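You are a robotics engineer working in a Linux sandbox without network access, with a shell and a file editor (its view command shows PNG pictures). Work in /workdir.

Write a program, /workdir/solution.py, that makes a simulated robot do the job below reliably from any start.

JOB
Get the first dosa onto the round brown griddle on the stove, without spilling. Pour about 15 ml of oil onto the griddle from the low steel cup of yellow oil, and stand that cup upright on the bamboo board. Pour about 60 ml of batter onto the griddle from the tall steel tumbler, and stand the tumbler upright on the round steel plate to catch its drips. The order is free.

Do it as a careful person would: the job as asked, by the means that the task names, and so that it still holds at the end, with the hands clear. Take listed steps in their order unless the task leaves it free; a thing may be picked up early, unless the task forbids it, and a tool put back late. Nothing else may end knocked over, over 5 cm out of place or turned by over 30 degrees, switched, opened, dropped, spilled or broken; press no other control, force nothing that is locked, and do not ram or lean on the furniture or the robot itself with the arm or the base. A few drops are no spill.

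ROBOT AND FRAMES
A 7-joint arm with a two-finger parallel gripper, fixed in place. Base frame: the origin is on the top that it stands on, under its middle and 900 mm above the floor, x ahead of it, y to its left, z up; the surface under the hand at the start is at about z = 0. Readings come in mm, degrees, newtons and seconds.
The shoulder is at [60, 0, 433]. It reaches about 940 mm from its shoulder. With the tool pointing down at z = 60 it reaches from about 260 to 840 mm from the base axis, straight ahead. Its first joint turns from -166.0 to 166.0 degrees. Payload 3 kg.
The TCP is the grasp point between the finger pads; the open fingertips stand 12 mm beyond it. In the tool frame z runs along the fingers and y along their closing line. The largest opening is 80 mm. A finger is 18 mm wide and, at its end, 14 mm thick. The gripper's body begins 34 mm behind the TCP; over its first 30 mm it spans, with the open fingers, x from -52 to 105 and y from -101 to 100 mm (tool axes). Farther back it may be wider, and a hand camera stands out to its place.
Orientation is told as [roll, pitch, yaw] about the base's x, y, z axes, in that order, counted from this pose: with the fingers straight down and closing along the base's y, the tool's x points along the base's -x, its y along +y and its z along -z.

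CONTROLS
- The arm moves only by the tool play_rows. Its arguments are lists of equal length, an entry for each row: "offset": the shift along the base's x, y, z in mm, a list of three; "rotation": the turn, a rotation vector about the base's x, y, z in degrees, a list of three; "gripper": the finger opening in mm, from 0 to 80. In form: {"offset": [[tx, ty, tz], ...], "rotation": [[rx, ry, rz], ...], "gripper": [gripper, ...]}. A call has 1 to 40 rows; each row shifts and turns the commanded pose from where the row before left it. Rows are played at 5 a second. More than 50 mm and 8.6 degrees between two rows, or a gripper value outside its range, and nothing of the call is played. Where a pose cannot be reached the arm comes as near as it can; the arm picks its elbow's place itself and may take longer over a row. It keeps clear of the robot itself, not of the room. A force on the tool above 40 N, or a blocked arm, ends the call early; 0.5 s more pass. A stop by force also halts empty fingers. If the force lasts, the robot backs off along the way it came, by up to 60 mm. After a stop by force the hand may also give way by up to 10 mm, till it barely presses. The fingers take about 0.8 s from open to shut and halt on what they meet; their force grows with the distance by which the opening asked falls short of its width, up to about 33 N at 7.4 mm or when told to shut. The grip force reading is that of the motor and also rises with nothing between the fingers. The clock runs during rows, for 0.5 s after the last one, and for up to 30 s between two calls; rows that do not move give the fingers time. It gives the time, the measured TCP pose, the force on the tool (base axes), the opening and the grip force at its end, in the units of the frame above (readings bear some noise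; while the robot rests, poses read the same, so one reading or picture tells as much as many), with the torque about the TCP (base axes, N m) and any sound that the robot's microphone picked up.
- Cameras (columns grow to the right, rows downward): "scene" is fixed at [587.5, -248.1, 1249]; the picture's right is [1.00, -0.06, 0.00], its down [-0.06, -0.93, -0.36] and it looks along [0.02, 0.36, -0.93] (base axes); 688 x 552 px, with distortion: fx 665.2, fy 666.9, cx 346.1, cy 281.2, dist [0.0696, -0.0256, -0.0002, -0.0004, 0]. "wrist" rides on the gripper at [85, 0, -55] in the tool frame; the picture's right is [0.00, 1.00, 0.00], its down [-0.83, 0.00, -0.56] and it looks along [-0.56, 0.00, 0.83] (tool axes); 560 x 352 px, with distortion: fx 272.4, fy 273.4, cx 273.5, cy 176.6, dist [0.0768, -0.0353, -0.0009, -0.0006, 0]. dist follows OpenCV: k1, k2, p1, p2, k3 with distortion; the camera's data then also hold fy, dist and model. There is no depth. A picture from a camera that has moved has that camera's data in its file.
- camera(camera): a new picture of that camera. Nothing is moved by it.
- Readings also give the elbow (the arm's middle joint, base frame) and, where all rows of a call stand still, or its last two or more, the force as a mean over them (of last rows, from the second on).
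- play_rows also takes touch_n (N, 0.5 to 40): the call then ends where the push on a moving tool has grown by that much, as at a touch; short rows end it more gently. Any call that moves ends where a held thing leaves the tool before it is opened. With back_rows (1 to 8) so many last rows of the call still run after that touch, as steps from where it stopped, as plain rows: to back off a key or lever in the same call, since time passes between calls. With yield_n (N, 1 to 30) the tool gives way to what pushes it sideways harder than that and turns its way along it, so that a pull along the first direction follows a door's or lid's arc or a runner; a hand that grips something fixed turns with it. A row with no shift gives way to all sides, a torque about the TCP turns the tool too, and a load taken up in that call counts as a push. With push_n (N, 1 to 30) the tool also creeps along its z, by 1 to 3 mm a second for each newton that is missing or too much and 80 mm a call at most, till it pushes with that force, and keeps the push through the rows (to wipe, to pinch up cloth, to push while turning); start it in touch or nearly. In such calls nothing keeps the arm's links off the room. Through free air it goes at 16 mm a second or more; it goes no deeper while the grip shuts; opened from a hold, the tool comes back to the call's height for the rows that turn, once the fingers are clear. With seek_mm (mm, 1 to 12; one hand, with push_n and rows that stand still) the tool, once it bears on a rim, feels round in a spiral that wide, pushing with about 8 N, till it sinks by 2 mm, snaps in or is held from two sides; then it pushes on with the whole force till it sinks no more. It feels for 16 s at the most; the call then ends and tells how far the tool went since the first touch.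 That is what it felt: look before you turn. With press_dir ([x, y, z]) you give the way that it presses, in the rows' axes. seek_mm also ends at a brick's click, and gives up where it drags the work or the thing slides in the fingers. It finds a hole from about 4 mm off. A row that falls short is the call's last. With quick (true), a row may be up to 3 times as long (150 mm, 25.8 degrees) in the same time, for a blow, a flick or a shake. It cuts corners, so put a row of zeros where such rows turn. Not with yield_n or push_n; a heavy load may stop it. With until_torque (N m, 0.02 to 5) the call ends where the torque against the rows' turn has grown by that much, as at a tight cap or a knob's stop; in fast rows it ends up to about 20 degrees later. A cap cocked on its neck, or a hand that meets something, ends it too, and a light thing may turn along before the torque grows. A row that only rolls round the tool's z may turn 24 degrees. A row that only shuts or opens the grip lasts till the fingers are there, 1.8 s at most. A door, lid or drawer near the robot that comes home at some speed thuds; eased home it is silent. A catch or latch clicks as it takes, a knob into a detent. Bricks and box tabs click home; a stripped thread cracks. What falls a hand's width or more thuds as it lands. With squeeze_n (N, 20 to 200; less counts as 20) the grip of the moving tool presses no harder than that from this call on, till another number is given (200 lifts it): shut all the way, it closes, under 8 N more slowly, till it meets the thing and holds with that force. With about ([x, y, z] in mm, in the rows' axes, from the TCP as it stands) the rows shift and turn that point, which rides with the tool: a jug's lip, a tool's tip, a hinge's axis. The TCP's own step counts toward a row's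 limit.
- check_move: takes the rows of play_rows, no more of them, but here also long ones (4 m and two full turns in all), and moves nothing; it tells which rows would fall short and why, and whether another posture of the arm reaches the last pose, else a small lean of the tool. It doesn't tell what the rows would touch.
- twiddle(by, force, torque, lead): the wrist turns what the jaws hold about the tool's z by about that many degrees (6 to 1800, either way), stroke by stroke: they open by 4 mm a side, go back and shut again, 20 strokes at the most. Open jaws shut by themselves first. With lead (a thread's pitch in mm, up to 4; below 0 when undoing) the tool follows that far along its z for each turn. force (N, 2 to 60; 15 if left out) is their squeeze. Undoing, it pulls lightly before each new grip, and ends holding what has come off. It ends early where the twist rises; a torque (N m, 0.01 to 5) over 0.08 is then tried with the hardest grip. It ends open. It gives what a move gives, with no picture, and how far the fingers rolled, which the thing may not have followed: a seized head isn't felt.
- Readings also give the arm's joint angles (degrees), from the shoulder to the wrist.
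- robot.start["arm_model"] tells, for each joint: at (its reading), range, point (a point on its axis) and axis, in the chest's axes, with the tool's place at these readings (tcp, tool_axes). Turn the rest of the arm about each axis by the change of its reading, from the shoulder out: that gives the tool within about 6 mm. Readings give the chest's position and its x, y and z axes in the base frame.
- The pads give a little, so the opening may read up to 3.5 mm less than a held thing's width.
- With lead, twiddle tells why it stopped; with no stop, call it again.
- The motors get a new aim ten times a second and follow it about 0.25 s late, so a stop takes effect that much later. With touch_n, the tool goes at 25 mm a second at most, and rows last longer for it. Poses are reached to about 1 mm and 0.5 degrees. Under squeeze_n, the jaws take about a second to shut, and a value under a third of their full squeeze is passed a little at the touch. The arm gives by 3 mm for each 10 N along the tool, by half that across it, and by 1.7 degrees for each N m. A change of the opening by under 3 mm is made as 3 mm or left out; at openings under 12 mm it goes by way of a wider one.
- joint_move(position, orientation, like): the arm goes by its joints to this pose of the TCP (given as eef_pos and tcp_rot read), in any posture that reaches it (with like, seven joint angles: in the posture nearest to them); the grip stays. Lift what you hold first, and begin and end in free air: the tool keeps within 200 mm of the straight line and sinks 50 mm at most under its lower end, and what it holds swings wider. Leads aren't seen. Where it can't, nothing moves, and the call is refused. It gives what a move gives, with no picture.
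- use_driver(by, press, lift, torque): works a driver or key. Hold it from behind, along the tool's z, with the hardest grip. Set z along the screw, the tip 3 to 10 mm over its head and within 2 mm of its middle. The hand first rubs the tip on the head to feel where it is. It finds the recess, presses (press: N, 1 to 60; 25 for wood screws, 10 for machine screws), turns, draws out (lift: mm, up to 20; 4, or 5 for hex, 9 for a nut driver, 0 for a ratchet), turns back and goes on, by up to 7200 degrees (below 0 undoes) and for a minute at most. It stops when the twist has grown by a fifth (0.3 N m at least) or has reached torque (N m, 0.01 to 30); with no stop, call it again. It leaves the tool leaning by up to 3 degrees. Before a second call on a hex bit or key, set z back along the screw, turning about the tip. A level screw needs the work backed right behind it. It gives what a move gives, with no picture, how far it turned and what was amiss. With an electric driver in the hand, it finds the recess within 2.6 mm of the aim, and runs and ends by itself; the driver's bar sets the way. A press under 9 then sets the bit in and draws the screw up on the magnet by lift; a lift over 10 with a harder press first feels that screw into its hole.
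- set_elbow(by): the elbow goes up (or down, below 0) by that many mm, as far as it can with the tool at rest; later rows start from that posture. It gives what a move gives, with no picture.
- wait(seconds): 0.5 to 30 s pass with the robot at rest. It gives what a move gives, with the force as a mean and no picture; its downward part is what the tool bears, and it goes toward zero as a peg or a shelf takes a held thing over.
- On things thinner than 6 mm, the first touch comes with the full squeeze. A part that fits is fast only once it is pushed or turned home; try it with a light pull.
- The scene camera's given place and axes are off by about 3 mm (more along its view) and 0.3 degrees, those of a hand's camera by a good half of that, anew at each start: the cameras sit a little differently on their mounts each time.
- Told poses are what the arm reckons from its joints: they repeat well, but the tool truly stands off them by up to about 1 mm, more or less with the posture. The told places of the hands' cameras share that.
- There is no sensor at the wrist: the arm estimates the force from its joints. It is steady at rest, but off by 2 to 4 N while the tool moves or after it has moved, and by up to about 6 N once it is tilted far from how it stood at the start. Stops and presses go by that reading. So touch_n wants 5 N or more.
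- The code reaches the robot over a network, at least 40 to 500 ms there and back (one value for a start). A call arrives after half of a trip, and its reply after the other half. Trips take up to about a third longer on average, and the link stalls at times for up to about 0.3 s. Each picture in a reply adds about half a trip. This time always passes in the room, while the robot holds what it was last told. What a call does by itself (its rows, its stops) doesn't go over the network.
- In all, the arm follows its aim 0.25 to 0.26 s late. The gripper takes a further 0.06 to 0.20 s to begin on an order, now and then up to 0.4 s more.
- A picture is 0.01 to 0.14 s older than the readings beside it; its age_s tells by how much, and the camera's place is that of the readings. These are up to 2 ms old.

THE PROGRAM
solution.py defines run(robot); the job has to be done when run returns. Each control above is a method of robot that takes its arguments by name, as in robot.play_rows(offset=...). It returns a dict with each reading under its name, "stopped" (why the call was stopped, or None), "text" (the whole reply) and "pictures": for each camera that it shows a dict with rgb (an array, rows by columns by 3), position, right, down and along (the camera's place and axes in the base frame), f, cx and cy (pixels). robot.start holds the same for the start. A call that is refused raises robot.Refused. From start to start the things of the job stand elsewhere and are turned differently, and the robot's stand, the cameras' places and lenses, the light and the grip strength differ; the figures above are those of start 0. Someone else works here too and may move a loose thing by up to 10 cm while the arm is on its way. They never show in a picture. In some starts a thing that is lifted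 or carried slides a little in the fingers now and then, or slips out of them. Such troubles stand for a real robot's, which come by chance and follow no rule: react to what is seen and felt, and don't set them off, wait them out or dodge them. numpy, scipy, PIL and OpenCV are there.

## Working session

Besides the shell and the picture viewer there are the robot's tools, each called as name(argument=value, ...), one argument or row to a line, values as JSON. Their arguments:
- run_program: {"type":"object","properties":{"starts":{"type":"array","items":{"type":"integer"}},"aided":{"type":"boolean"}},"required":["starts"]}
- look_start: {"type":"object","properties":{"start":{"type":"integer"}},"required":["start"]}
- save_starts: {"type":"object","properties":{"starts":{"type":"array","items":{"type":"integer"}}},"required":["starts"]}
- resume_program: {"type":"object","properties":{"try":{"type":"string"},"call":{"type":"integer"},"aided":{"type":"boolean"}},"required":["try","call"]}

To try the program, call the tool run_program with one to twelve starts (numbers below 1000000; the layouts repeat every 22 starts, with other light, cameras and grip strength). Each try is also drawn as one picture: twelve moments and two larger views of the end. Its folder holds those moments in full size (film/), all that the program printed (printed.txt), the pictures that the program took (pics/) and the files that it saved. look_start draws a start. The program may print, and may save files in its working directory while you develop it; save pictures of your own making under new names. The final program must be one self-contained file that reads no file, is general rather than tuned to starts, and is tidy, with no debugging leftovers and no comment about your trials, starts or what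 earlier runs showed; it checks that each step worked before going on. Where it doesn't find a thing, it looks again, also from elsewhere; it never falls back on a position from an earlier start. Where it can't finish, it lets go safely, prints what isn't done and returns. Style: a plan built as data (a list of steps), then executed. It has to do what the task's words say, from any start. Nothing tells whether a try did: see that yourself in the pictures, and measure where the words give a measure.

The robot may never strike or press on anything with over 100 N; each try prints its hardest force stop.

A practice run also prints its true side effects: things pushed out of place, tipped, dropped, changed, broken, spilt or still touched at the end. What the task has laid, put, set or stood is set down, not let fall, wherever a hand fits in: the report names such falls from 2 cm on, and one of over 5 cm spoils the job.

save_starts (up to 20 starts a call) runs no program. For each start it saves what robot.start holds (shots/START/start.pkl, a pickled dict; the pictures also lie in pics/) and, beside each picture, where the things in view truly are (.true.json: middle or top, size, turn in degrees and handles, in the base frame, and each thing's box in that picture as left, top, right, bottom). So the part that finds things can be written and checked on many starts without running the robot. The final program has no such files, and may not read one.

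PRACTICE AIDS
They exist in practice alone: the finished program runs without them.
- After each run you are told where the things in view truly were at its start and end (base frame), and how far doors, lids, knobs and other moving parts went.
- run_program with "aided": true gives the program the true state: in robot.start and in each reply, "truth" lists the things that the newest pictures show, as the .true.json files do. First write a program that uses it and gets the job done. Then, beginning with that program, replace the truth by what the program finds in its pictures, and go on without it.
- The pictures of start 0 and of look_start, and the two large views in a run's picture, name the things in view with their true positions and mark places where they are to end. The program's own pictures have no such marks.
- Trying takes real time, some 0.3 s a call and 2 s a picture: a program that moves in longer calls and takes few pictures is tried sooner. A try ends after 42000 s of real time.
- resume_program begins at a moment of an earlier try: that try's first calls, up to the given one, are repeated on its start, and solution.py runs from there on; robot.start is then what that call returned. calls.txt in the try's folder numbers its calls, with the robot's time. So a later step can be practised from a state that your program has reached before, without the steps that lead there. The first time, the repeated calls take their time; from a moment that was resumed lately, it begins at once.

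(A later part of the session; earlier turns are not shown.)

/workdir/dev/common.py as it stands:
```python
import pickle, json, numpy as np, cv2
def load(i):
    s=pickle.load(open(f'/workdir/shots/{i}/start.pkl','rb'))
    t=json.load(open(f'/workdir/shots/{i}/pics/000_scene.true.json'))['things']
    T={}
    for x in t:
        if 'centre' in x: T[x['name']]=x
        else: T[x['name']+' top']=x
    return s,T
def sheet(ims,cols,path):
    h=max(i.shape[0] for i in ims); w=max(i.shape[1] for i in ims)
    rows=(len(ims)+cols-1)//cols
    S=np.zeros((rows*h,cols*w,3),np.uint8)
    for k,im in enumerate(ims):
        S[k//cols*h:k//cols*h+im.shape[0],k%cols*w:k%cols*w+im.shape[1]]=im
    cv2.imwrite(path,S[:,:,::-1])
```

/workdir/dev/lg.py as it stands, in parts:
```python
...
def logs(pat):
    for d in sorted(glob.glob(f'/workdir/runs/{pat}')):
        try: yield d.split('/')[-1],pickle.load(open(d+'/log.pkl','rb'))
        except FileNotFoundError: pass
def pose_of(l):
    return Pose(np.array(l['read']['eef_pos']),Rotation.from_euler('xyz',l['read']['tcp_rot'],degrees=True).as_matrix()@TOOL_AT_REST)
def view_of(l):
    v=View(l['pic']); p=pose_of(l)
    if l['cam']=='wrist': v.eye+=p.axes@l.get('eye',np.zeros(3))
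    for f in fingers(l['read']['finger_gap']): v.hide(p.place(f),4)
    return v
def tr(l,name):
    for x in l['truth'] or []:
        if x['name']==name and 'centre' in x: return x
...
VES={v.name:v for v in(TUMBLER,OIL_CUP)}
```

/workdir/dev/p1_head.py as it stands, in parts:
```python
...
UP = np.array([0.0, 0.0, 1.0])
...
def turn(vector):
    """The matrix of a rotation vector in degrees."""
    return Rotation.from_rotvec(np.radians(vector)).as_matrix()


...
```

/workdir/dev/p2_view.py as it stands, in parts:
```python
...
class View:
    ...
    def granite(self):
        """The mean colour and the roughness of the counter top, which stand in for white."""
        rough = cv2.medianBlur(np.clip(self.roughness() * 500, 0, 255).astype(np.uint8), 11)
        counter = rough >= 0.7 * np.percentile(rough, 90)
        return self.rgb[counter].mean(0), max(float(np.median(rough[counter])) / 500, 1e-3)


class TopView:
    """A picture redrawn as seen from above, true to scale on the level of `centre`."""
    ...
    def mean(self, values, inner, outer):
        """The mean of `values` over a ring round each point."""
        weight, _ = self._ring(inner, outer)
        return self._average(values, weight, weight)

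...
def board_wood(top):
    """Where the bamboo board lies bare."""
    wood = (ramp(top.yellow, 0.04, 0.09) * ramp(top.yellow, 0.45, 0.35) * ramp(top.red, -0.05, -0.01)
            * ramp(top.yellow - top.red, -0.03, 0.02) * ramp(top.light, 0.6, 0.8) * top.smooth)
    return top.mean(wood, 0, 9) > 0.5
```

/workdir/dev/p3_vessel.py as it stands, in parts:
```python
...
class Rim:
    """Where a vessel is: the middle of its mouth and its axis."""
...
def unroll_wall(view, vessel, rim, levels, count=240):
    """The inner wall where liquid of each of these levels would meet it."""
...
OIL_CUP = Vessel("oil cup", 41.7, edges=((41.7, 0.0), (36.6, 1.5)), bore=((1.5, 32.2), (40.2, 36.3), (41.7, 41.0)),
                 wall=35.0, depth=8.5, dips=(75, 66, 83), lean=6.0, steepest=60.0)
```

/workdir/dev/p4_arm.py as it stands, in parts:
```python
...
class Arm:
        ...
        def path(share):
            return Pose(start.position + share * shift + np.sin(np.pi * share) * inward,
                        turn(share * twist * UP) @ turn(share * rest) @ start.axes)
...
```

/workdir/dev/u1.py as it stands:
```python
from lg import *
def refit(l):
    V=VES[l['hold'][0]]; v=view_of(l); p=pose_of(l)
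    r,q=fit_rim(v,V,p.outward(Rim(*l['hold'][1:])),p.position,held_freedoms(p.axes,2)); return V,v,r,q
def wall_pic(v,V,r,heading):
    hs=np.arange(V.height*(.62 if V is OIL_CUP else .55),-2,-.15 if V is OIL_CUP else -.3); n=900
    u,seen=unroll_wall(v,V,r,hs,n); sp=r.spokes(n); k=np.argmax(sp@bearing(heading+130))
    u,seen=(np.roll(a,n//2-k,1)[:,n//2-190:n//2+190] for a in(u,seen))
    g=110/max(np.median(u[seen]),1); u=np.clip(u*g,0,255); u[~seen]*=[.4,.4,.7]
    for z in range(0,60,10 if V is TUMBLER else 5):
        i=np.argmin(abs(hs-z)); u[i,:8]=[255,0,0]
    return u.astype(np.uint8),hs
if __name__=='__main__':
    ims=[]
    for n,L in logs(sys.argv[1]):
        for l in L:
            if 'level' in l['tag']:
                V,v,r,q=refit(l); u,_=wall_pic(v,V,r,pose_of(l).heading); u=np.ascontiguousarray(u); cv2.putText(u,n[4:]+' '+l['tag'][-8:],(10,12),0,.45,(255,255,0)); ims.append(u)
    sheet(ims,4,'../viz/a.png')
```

View /workdir/viz/a.png

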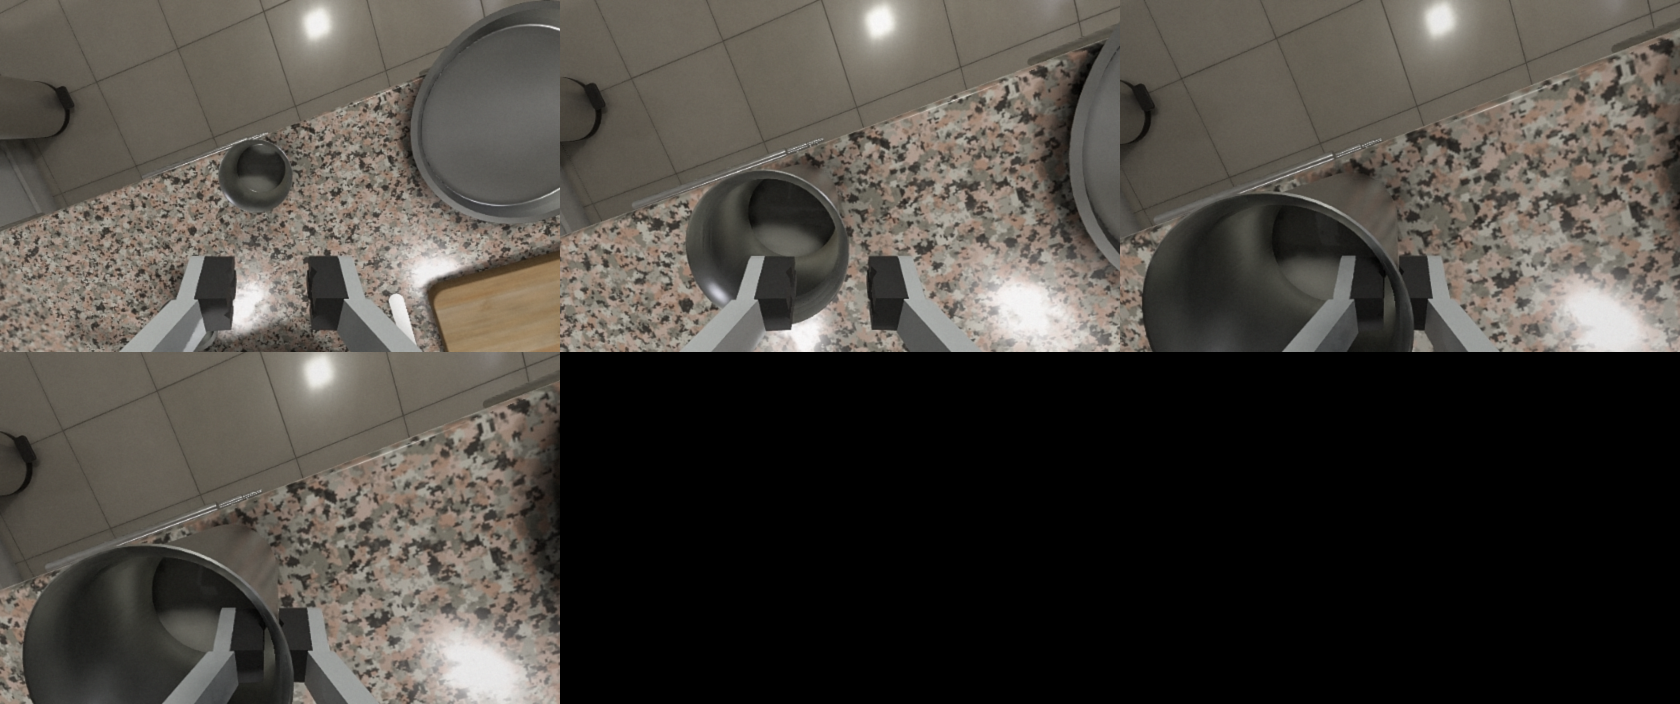

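```bash
cd /workdir/dev; cat > t3.py <<'E'
from lg import *
import os
ims=[]; st=[]
def board_mask(top,i):
    P=top.points if i%22!=17 else top.points@turn(-45*UP)
    return (abs(P[...,0]-290)<215)&(abs(P[...,1]-280)<140)
for n,L in logs('01[34]*'):
    i=int(n.split('start')[1])
    for l in L:
        if ('stand' in l['by'] or 'lookouts' in l['by']) and l['hold'] and l['hold'][0]=='oil cup' and 'watch' not in l['by']:
            v=view_of(l); g=v.granite(); top=TopView(v,g,turn((-45 if i%22==17 else 0)*UP)@[330,250,18],330,3); w=board_wood(top)
            im=np.clip(np.exp(top.log)*110,0,255)*top.seen[...,None]; e=w^ndimage.binary_erosion(w); im[e]=[255,0,0]; ims.append(np.ascontiguousarray(im[::-1]).astype(np.uint8))
            m=board_mask(top,i)&top.seen; print(n,l['cam'],g[0].round(),round(g[1],3),[np.round(np.percentile(a[m],[25,50,75]),2) for a in(top.yellow,top.red,top.light,top.smooth)])
sheet(ims,7,'../viz/a.png')
E
python3 t3.py
```

```text
013_start0 scene [98. 95. 89.] 0.132 [array([0.1 , 0.15, 0.19]), array([0.03, 0.07, 0.1 ]), array([1.18, 1.28, 1.41]), array([1., 1., 1.])]
013_start0 wrist [80. 78. 71.] 0.106 [array([0.15, 0.17, 0.2 ]), array([0.08, 0.11, 0.14]), array([1.34, 1.45, 1.55]), array([1., 1., 1.])]
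013_start0 wrist [65. 66. 60.] 0.078 [array([0.12, 0.17, 0.2 ]), array([0.07, 0.12, 0.15]), array([1.12, 1.4 , 1.85]), array([1., 1., 1.])]
013_start17 scene [94. 91. 88.] 0.116 [array([0.15, 0.17, 0.2 ]), array([0.07, 0.09, 0.12]), array([1.16, 1.22, 1.3 ]), array([1., 1., 1.])]
013_start17 wrist [80. 80. 76.] 0.086 [array([0.15, 0.18, 0.2 ]), array([0.08, 0.1 , 0.13]), array([1.33, 1.45, 1.55]), array([1., 1., 1.])]
013_start17 wrist [65. 69. 65.] 0.056 [array([0.11, 0.16, 0.19]), array([0.07, 0.13, 0.16]), array([1.  , 1.23, 1.78]), array([1., 1., 1.])]
014_start1 scene [95. 88. 82.] 0.114 [array([-0.07,  0.12,  0.18]), array([-0.07,  0.06,  0.1 ]), array([1.21, 1.36, 1.56]), array([1., 1., 1.])]
014_start1 wrist [90. 84. 82.] 0.092 [array([0.15, 0.18, 0.2 ]), array([0.05, 0.07, 0.1 ]), array([1.33, 1.39, 1.47]), array([1., 1., 1.])]
014_start1 wrist [75. 72. 68.] 0.082 [array([0.12, 0.15, 0.17]), array([0.09, 0.11, 0.13]), array([1.22, 1.7 , 1.84]), array([1., 1., 1.])]
014_start21 scene [94. 83. 72.] 0.092 [array([-0.07, -0.06, -0.04]), array([-0.09, -0.09, -0.07]), array([1.13, 1.45, 1.66]), array([0.98, 1.  , 1.  ])]
014_start21 wrist [93. 80. 71.] 0.094 [array([0.1 , 0.13, 0.16]), array([-0.01,  0.02,  0.05]), array([1.46, 1.65, 1.73]), array([1., 1., 1.])]
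014_start21 scene [93. 83. 72.] 0.094 [array([-0.08, -0.06,  0.14]), array([-0.08, -0.07,  0.08]), array([1.26, 1.38, 1.54]), array([1., 1., 1.])]
014_start21 wrist [107.  95.  86.] 0.086 [array([0.15, 0.18, 0.2 ]), array([0.04, 0.06, 0.09]), array([1.23, 1.3 , 1.4 ]), array([1., 1., 1.])]
014_start21 wrist [90. 80. 72.] 0.092 [array([0.14, 0.17, 0.2 ]), array([0.05, 0.07, 0.1 ]), array([1.38, 1.5 , 1.6 ]), array([1., 1., 1.])]
014_start21 wrist [89. 82. 71.] 0.08 [array([0.09, 0.13, 0.18]), array([0.  , 0.09, 0.13]), array([0.71, 1.02, 1.4 ]), array([1., 1., 1.])]
014_start8 scene [100.  94.  87.] 0.132 [array([0.12, 0.16, 0.19]), array([0.06, 0.1 , 0.12]), array([1.18, 1.26, 1.37]), array([1., 1., 1.])]
014_start8 wrist [110.  99.  92.] 0.084 [array([0.16, 0.18, 0.21]), array([0.03, 0.05, 0.07]), array([1.28, 1.34, 1.42]), array([1., 1., 1.])]
014_start8 wrist [72. 68. 61.] 0.074 [array([0.11, 0.15, 0.18]), array([0.07, 0.1 , 0.12]), array([1.12, 1.7 , 2.  ]), array([1., 1., 1.])]
```

View /workdir/viz/a.png

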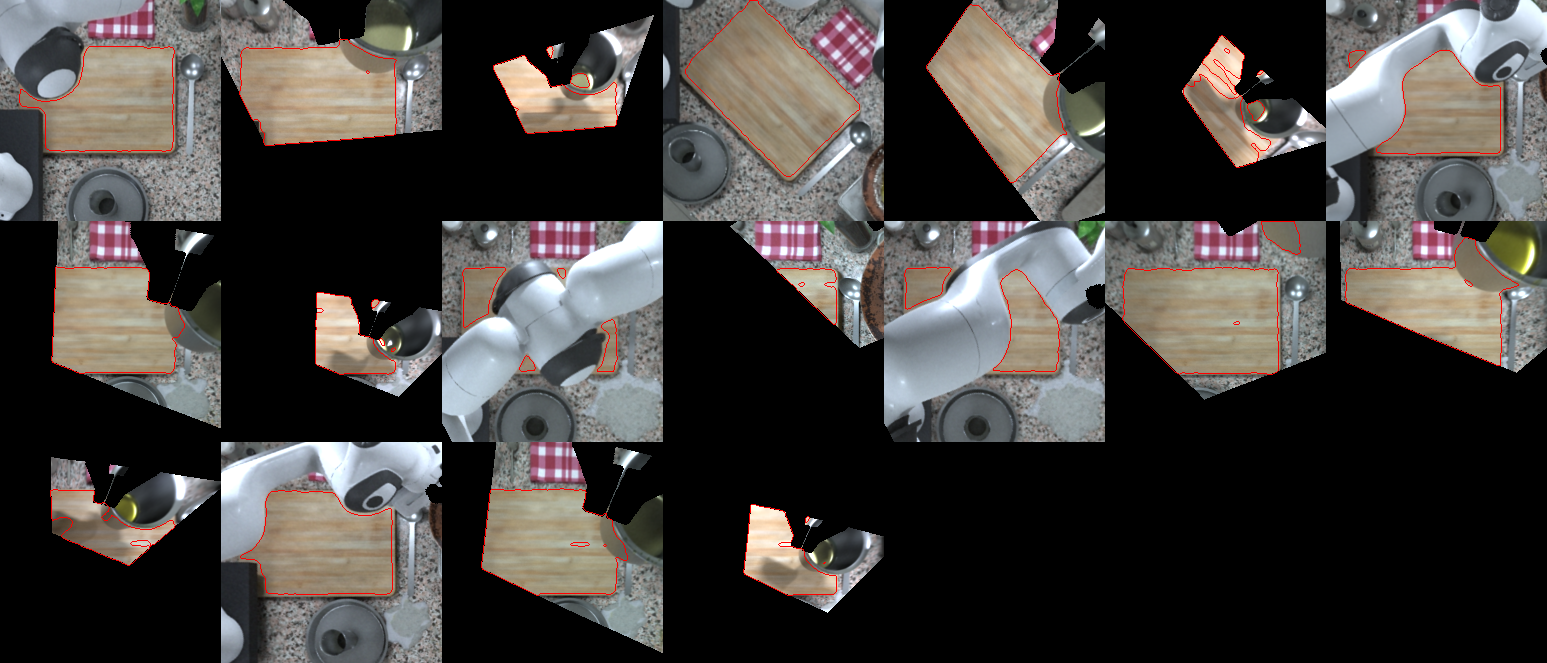

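```bash
cd /workdir/dev; cat > u2.py <<'E'
from u1 import *
ims=[]
for n,L in logs('014*'):
  for name in VES:
    S=[l for l in L if l['cam']=='wrist' and l['tag'].startswith(name) and l['hold'] and l['by'][-3:][0]=='watch' and 'tip' not in l['tag']]
    S=[S[k] for k in(0,2,3,4,7)] if len(S)>7 else []
    for l in S:
        V,v,r,q=refit(l); u,_=wall_pic(v,V,r,pose_of(l).heading); u=np.ascontiguousarray(u); cv2.putText(u,n[4:]+' '+l['tag'][-8:]+f' {r.tilt:.1f}',(10,12),0,.45,(255,255,0)); ims.append(u)
sheet(ims,5,'../viz/a.png')
E
python3 u2.py
```

```text
Traceback (most recent call last):
  File "/workdir/dev/u2.py", line 9, in <module>
    sheet(ims,5,'../viz/a.png')
    ~~~~~^^^^^^^^^^^^^^^^^^^^^^
  File "/workdir/dev/common.py", line 11, in sheet
    h=max(i.shape[0] for i in ims); w=max(i.shape[1] for i in ims)
ValueError: max() iterable argument is empty
```

View /workdir/viz/a.png

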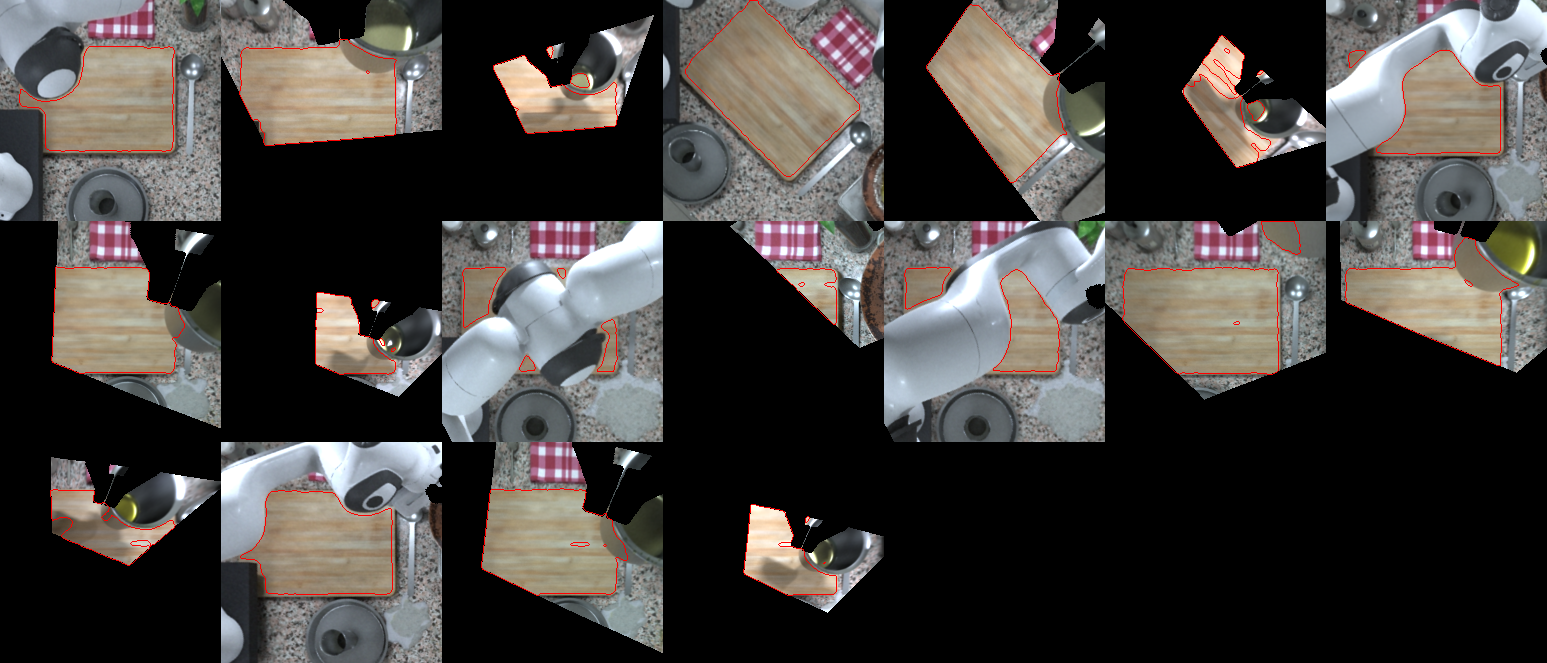

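```bash
cd /workdir/dev; sed -i "s/l\['by'\]\[-3:\]\[0\]=='watch'/'watch' in l['by']/" u2.py; python3 u2.py
```

```text
(no output)
```

View /workdir/viz/a.png

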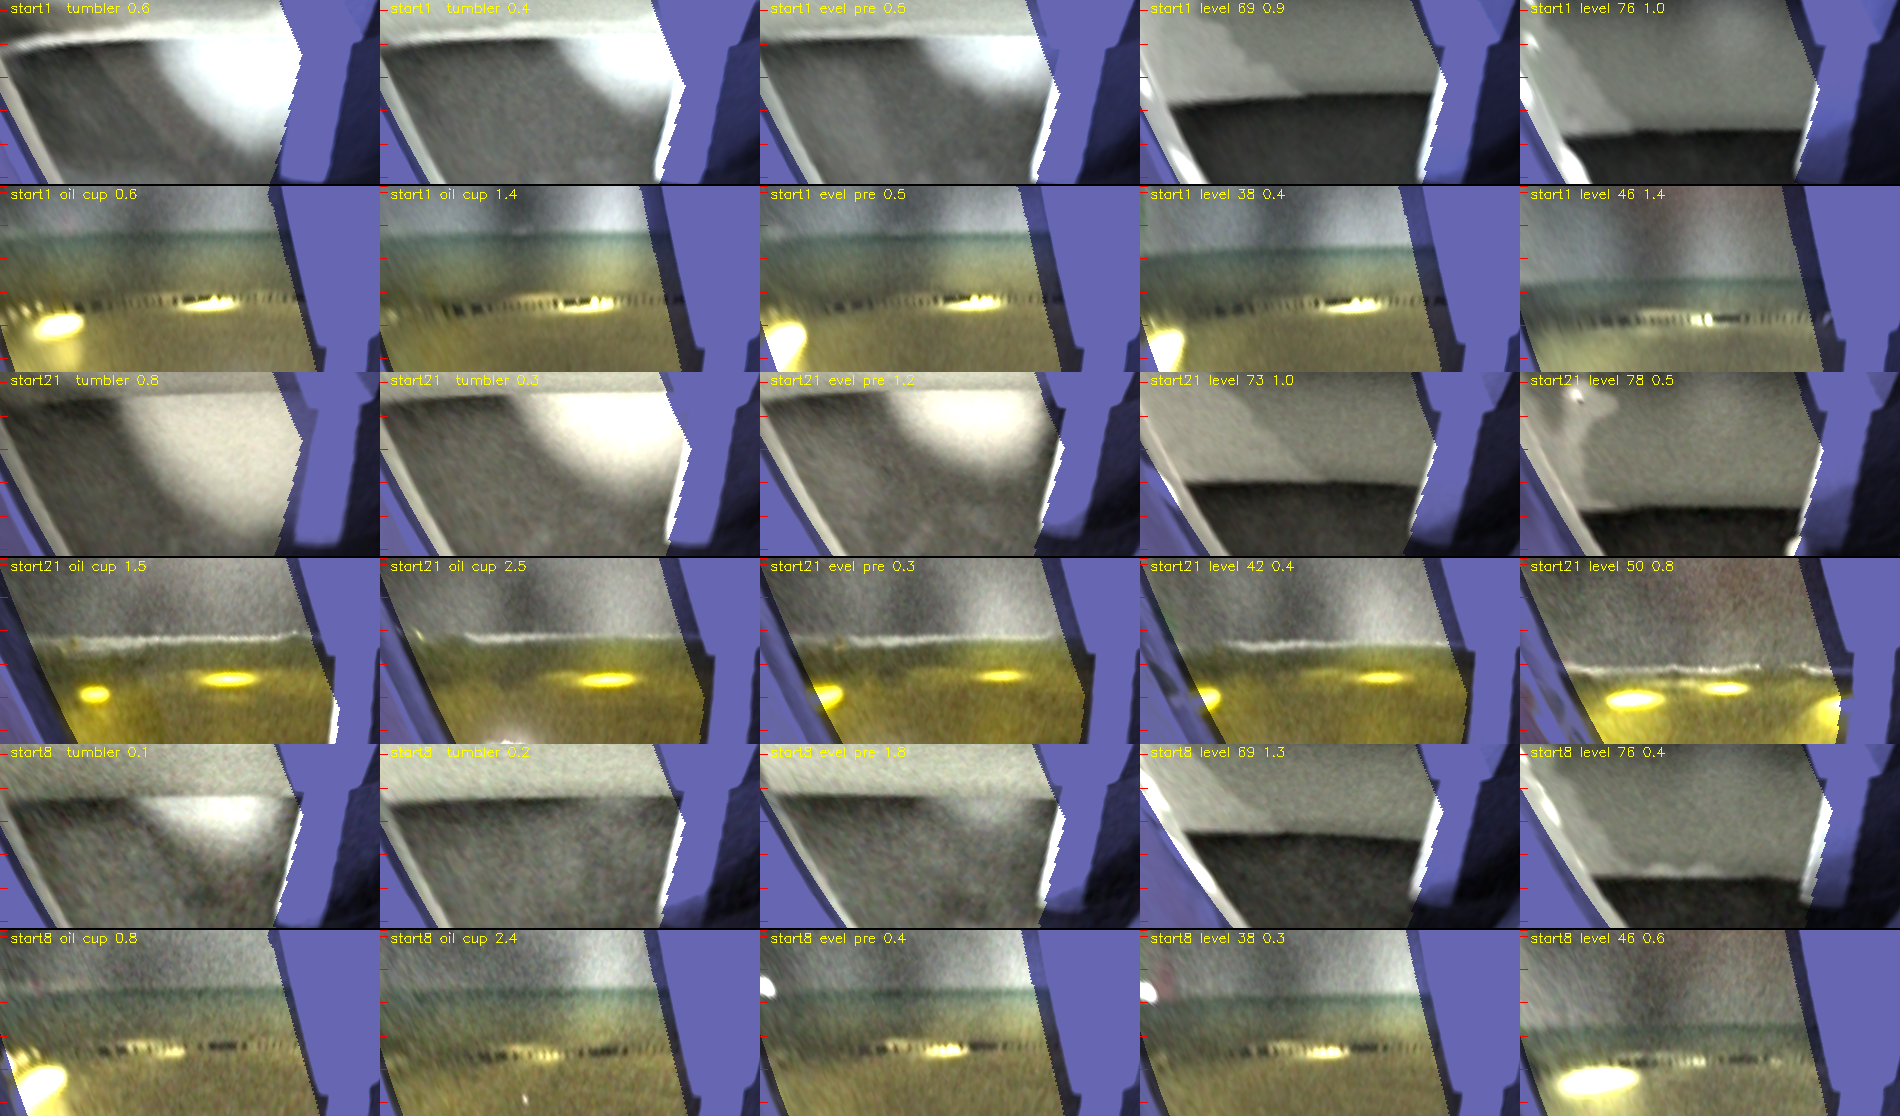

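```bash
cd /workdir/dev; cat > cache.py <<'E'
from u1 import *
import os
def items(pat):
    out=[]
    for d in sorted(glob.glob(f'/workdir/runs/{pat}')):
        n=d.split('/')[-1]; f=f'/tmp/c_{n}.pkl'
        if not os.path.exists(f):
            C=[]
            for _,L in logs(n):
                for i,l in enumerate(L):
                    if l['cam']=='wrist' and l['hold'] and 'watch' in l['by']:
                        V,v,r,q=refit(l); t=tr(l,V.name); C.append(dict(run=n,i=i,tag=l['tag'],name=V.name,l=l,c=r.centre,a=r.axis,q=q,tilt=t and t['tilt']))
            pickle.dump(C,open(f,'wb'))
        out+=pickle.load(open(f,'rb'))
    return out
E
python3 - <<'E'
from cache import *
np.set_printoptions(precision=0,linewidth=250)
for it in items('01[34]*'):
    if it['name']=='oil cup' and 'level' in it['tag'] and it['run'] in('013_start0','014_start21','014_start8') and it['tag'][-2:] in(' 0','52','50','42','46'):
        v=view_of(it['l']); r=Rim(it['c'],it['a']); hs=np.arange(24,2,-.75); u,seen=unroll_wall(v,OIL_CUP,r,hs,360); ok=seen.all(0); U=np.log(u[:,ok]+4)
        U=U-U[:3].mean(0); m=np.median(U,1)*100
        print(it['run'],it['tag'],ok.sum(),u[0,ok].mean(0)); print(' lum',m.mean(1).astype(int)); print(' yel',(m[:,1]-m[:,2]).astype(int)); print(' red',(m[:,0]-m[:,1]).astype(int))
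E
```

```text
013_start0 oil cup level 0 100 [25. 25. 23.]
 lum [-1  0  1  4  7  9 14 10 -5 -2  5 10 11 11 12  8  7  7  8 11  3 15 17 14 15 15 16 18 18 19]
 yel [ 0  0  0  0  0 -1  0  2  6  5  6  8 10 13 13 15 18 17 20 16 20 23 34 25 30 27 29 30 35 34]
 red [  1   0  -1   0  -2   0  -2  -6 -11  -9  -8  -4  -4  -2  -3  -2  -1   1   1   0   4   2   2   5   4   3   6   5   4   3]
013_start0 oil cup level 42 98 [25. 25. 23.]
 lum [ 0 -1  0  4  7  9 10 13 15 17 18 20 23 22  7 -1  8  8 11 10 10 13  6  8 24 23 19 18 16 21]
 yel [ 0  0  0  0  0  0 -1 -3 -3 -1 -2 -1 -3  0  2  5  3  6  6  8 10 14 12 12 22 16 21 19 19 24]
 red [  1   0  -1   0  -1   0  -3  -1   0  -3  -2  -3  -2  -5  -9 -12  -8  -6  -5  -1  -2  -3  -1  -2   0   2   0  -1   1   1]
013_start0 oil cup level 52 99 [28. 29. 26.]
 lum [-1  0  1  3  5  6 10 13 14 15 18 19 21 22 24 24 23 25 22 17  2 -2  3  9 12  7 30 27 28 30]
 yel [ 0  0  0 -1  0  0  1  0 -1  0 -2 -2 -1  1  0  0 -1  0  0  1  4  4  6  3  5  7 13 15 16 16]
 red [  0   0   0   0   0  -2  -3  -2  -2  -2  -1  -1  -3  -4  -1  -1  -1  -1  -3  -5 -11 -10  -9  -6  -6  -1  -5  -2  -5  -3]
014_start21 oil cup level 42 86 [41. 41. 39.]
 lum [  0   0   0   0   2   1   3   1   0  -1  -2  -2   0  -2  19  19 -13 -26 -33 -34 -23  -9 -15 -26 -22 -27 -30 -29 -30 -27]
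 yel [ 0  0  0  0  0  0  0  1  0  0  0  0  0  0  4 11 30 38 43 52 64 60 66 63 62 56 57 60 62 64]
 red [ 0  0  0  0  0  0  0 -1 -1  1  0  0  0  1 -2 -2 -1 -2  0  1  5  5  4  6  5  8  7  7  8  7]
014_start21 oil cup level 50 85 [28. 26. 23.]
 lum [ 0  0  0  0  1  0  2  3  6  8  9 13 13 16 16 16 16 19 17 32 49 15 21 35 23 22 13  8  3  3]
 yel [ 0  0  0  1  0  0  0  2  1  2  1  0  0  0  0  0  2  0  0  3  8 29 44 53 62 59 51 44 49 45]
 red [ 0  0  0  0 -1 -1 -1 -3 -4 -5 -5 -6 -6 -6 -4 -4 -7 -5 -5 -5 -4 -6 -2 -3  0  0 -4 -4 -3 -4]
014_start8 oil cup level 46 99 [29. 28. 25.]
 lum [ 0  0  1  2  2  5  6  5  8 10 10 10 12 11 10 12  6 -8 -7 -1  0  1  8 13 12 23 28 31 21 25]
 yel [ 0  0  0  1  0  0  0  0  0  0  0  0 -1  0  0  0  1  4  5  5  7 10 16 18 23 19 22 21 19 18]
 red [  0   0   0   0  -1  -2  -2  -2  -3  -6  -3  -6  -4  -6  -6  -7  -9 -12 -12  -9  -8  -4  -4  -4  -1  -1  -4  -5  -1  -4]
```

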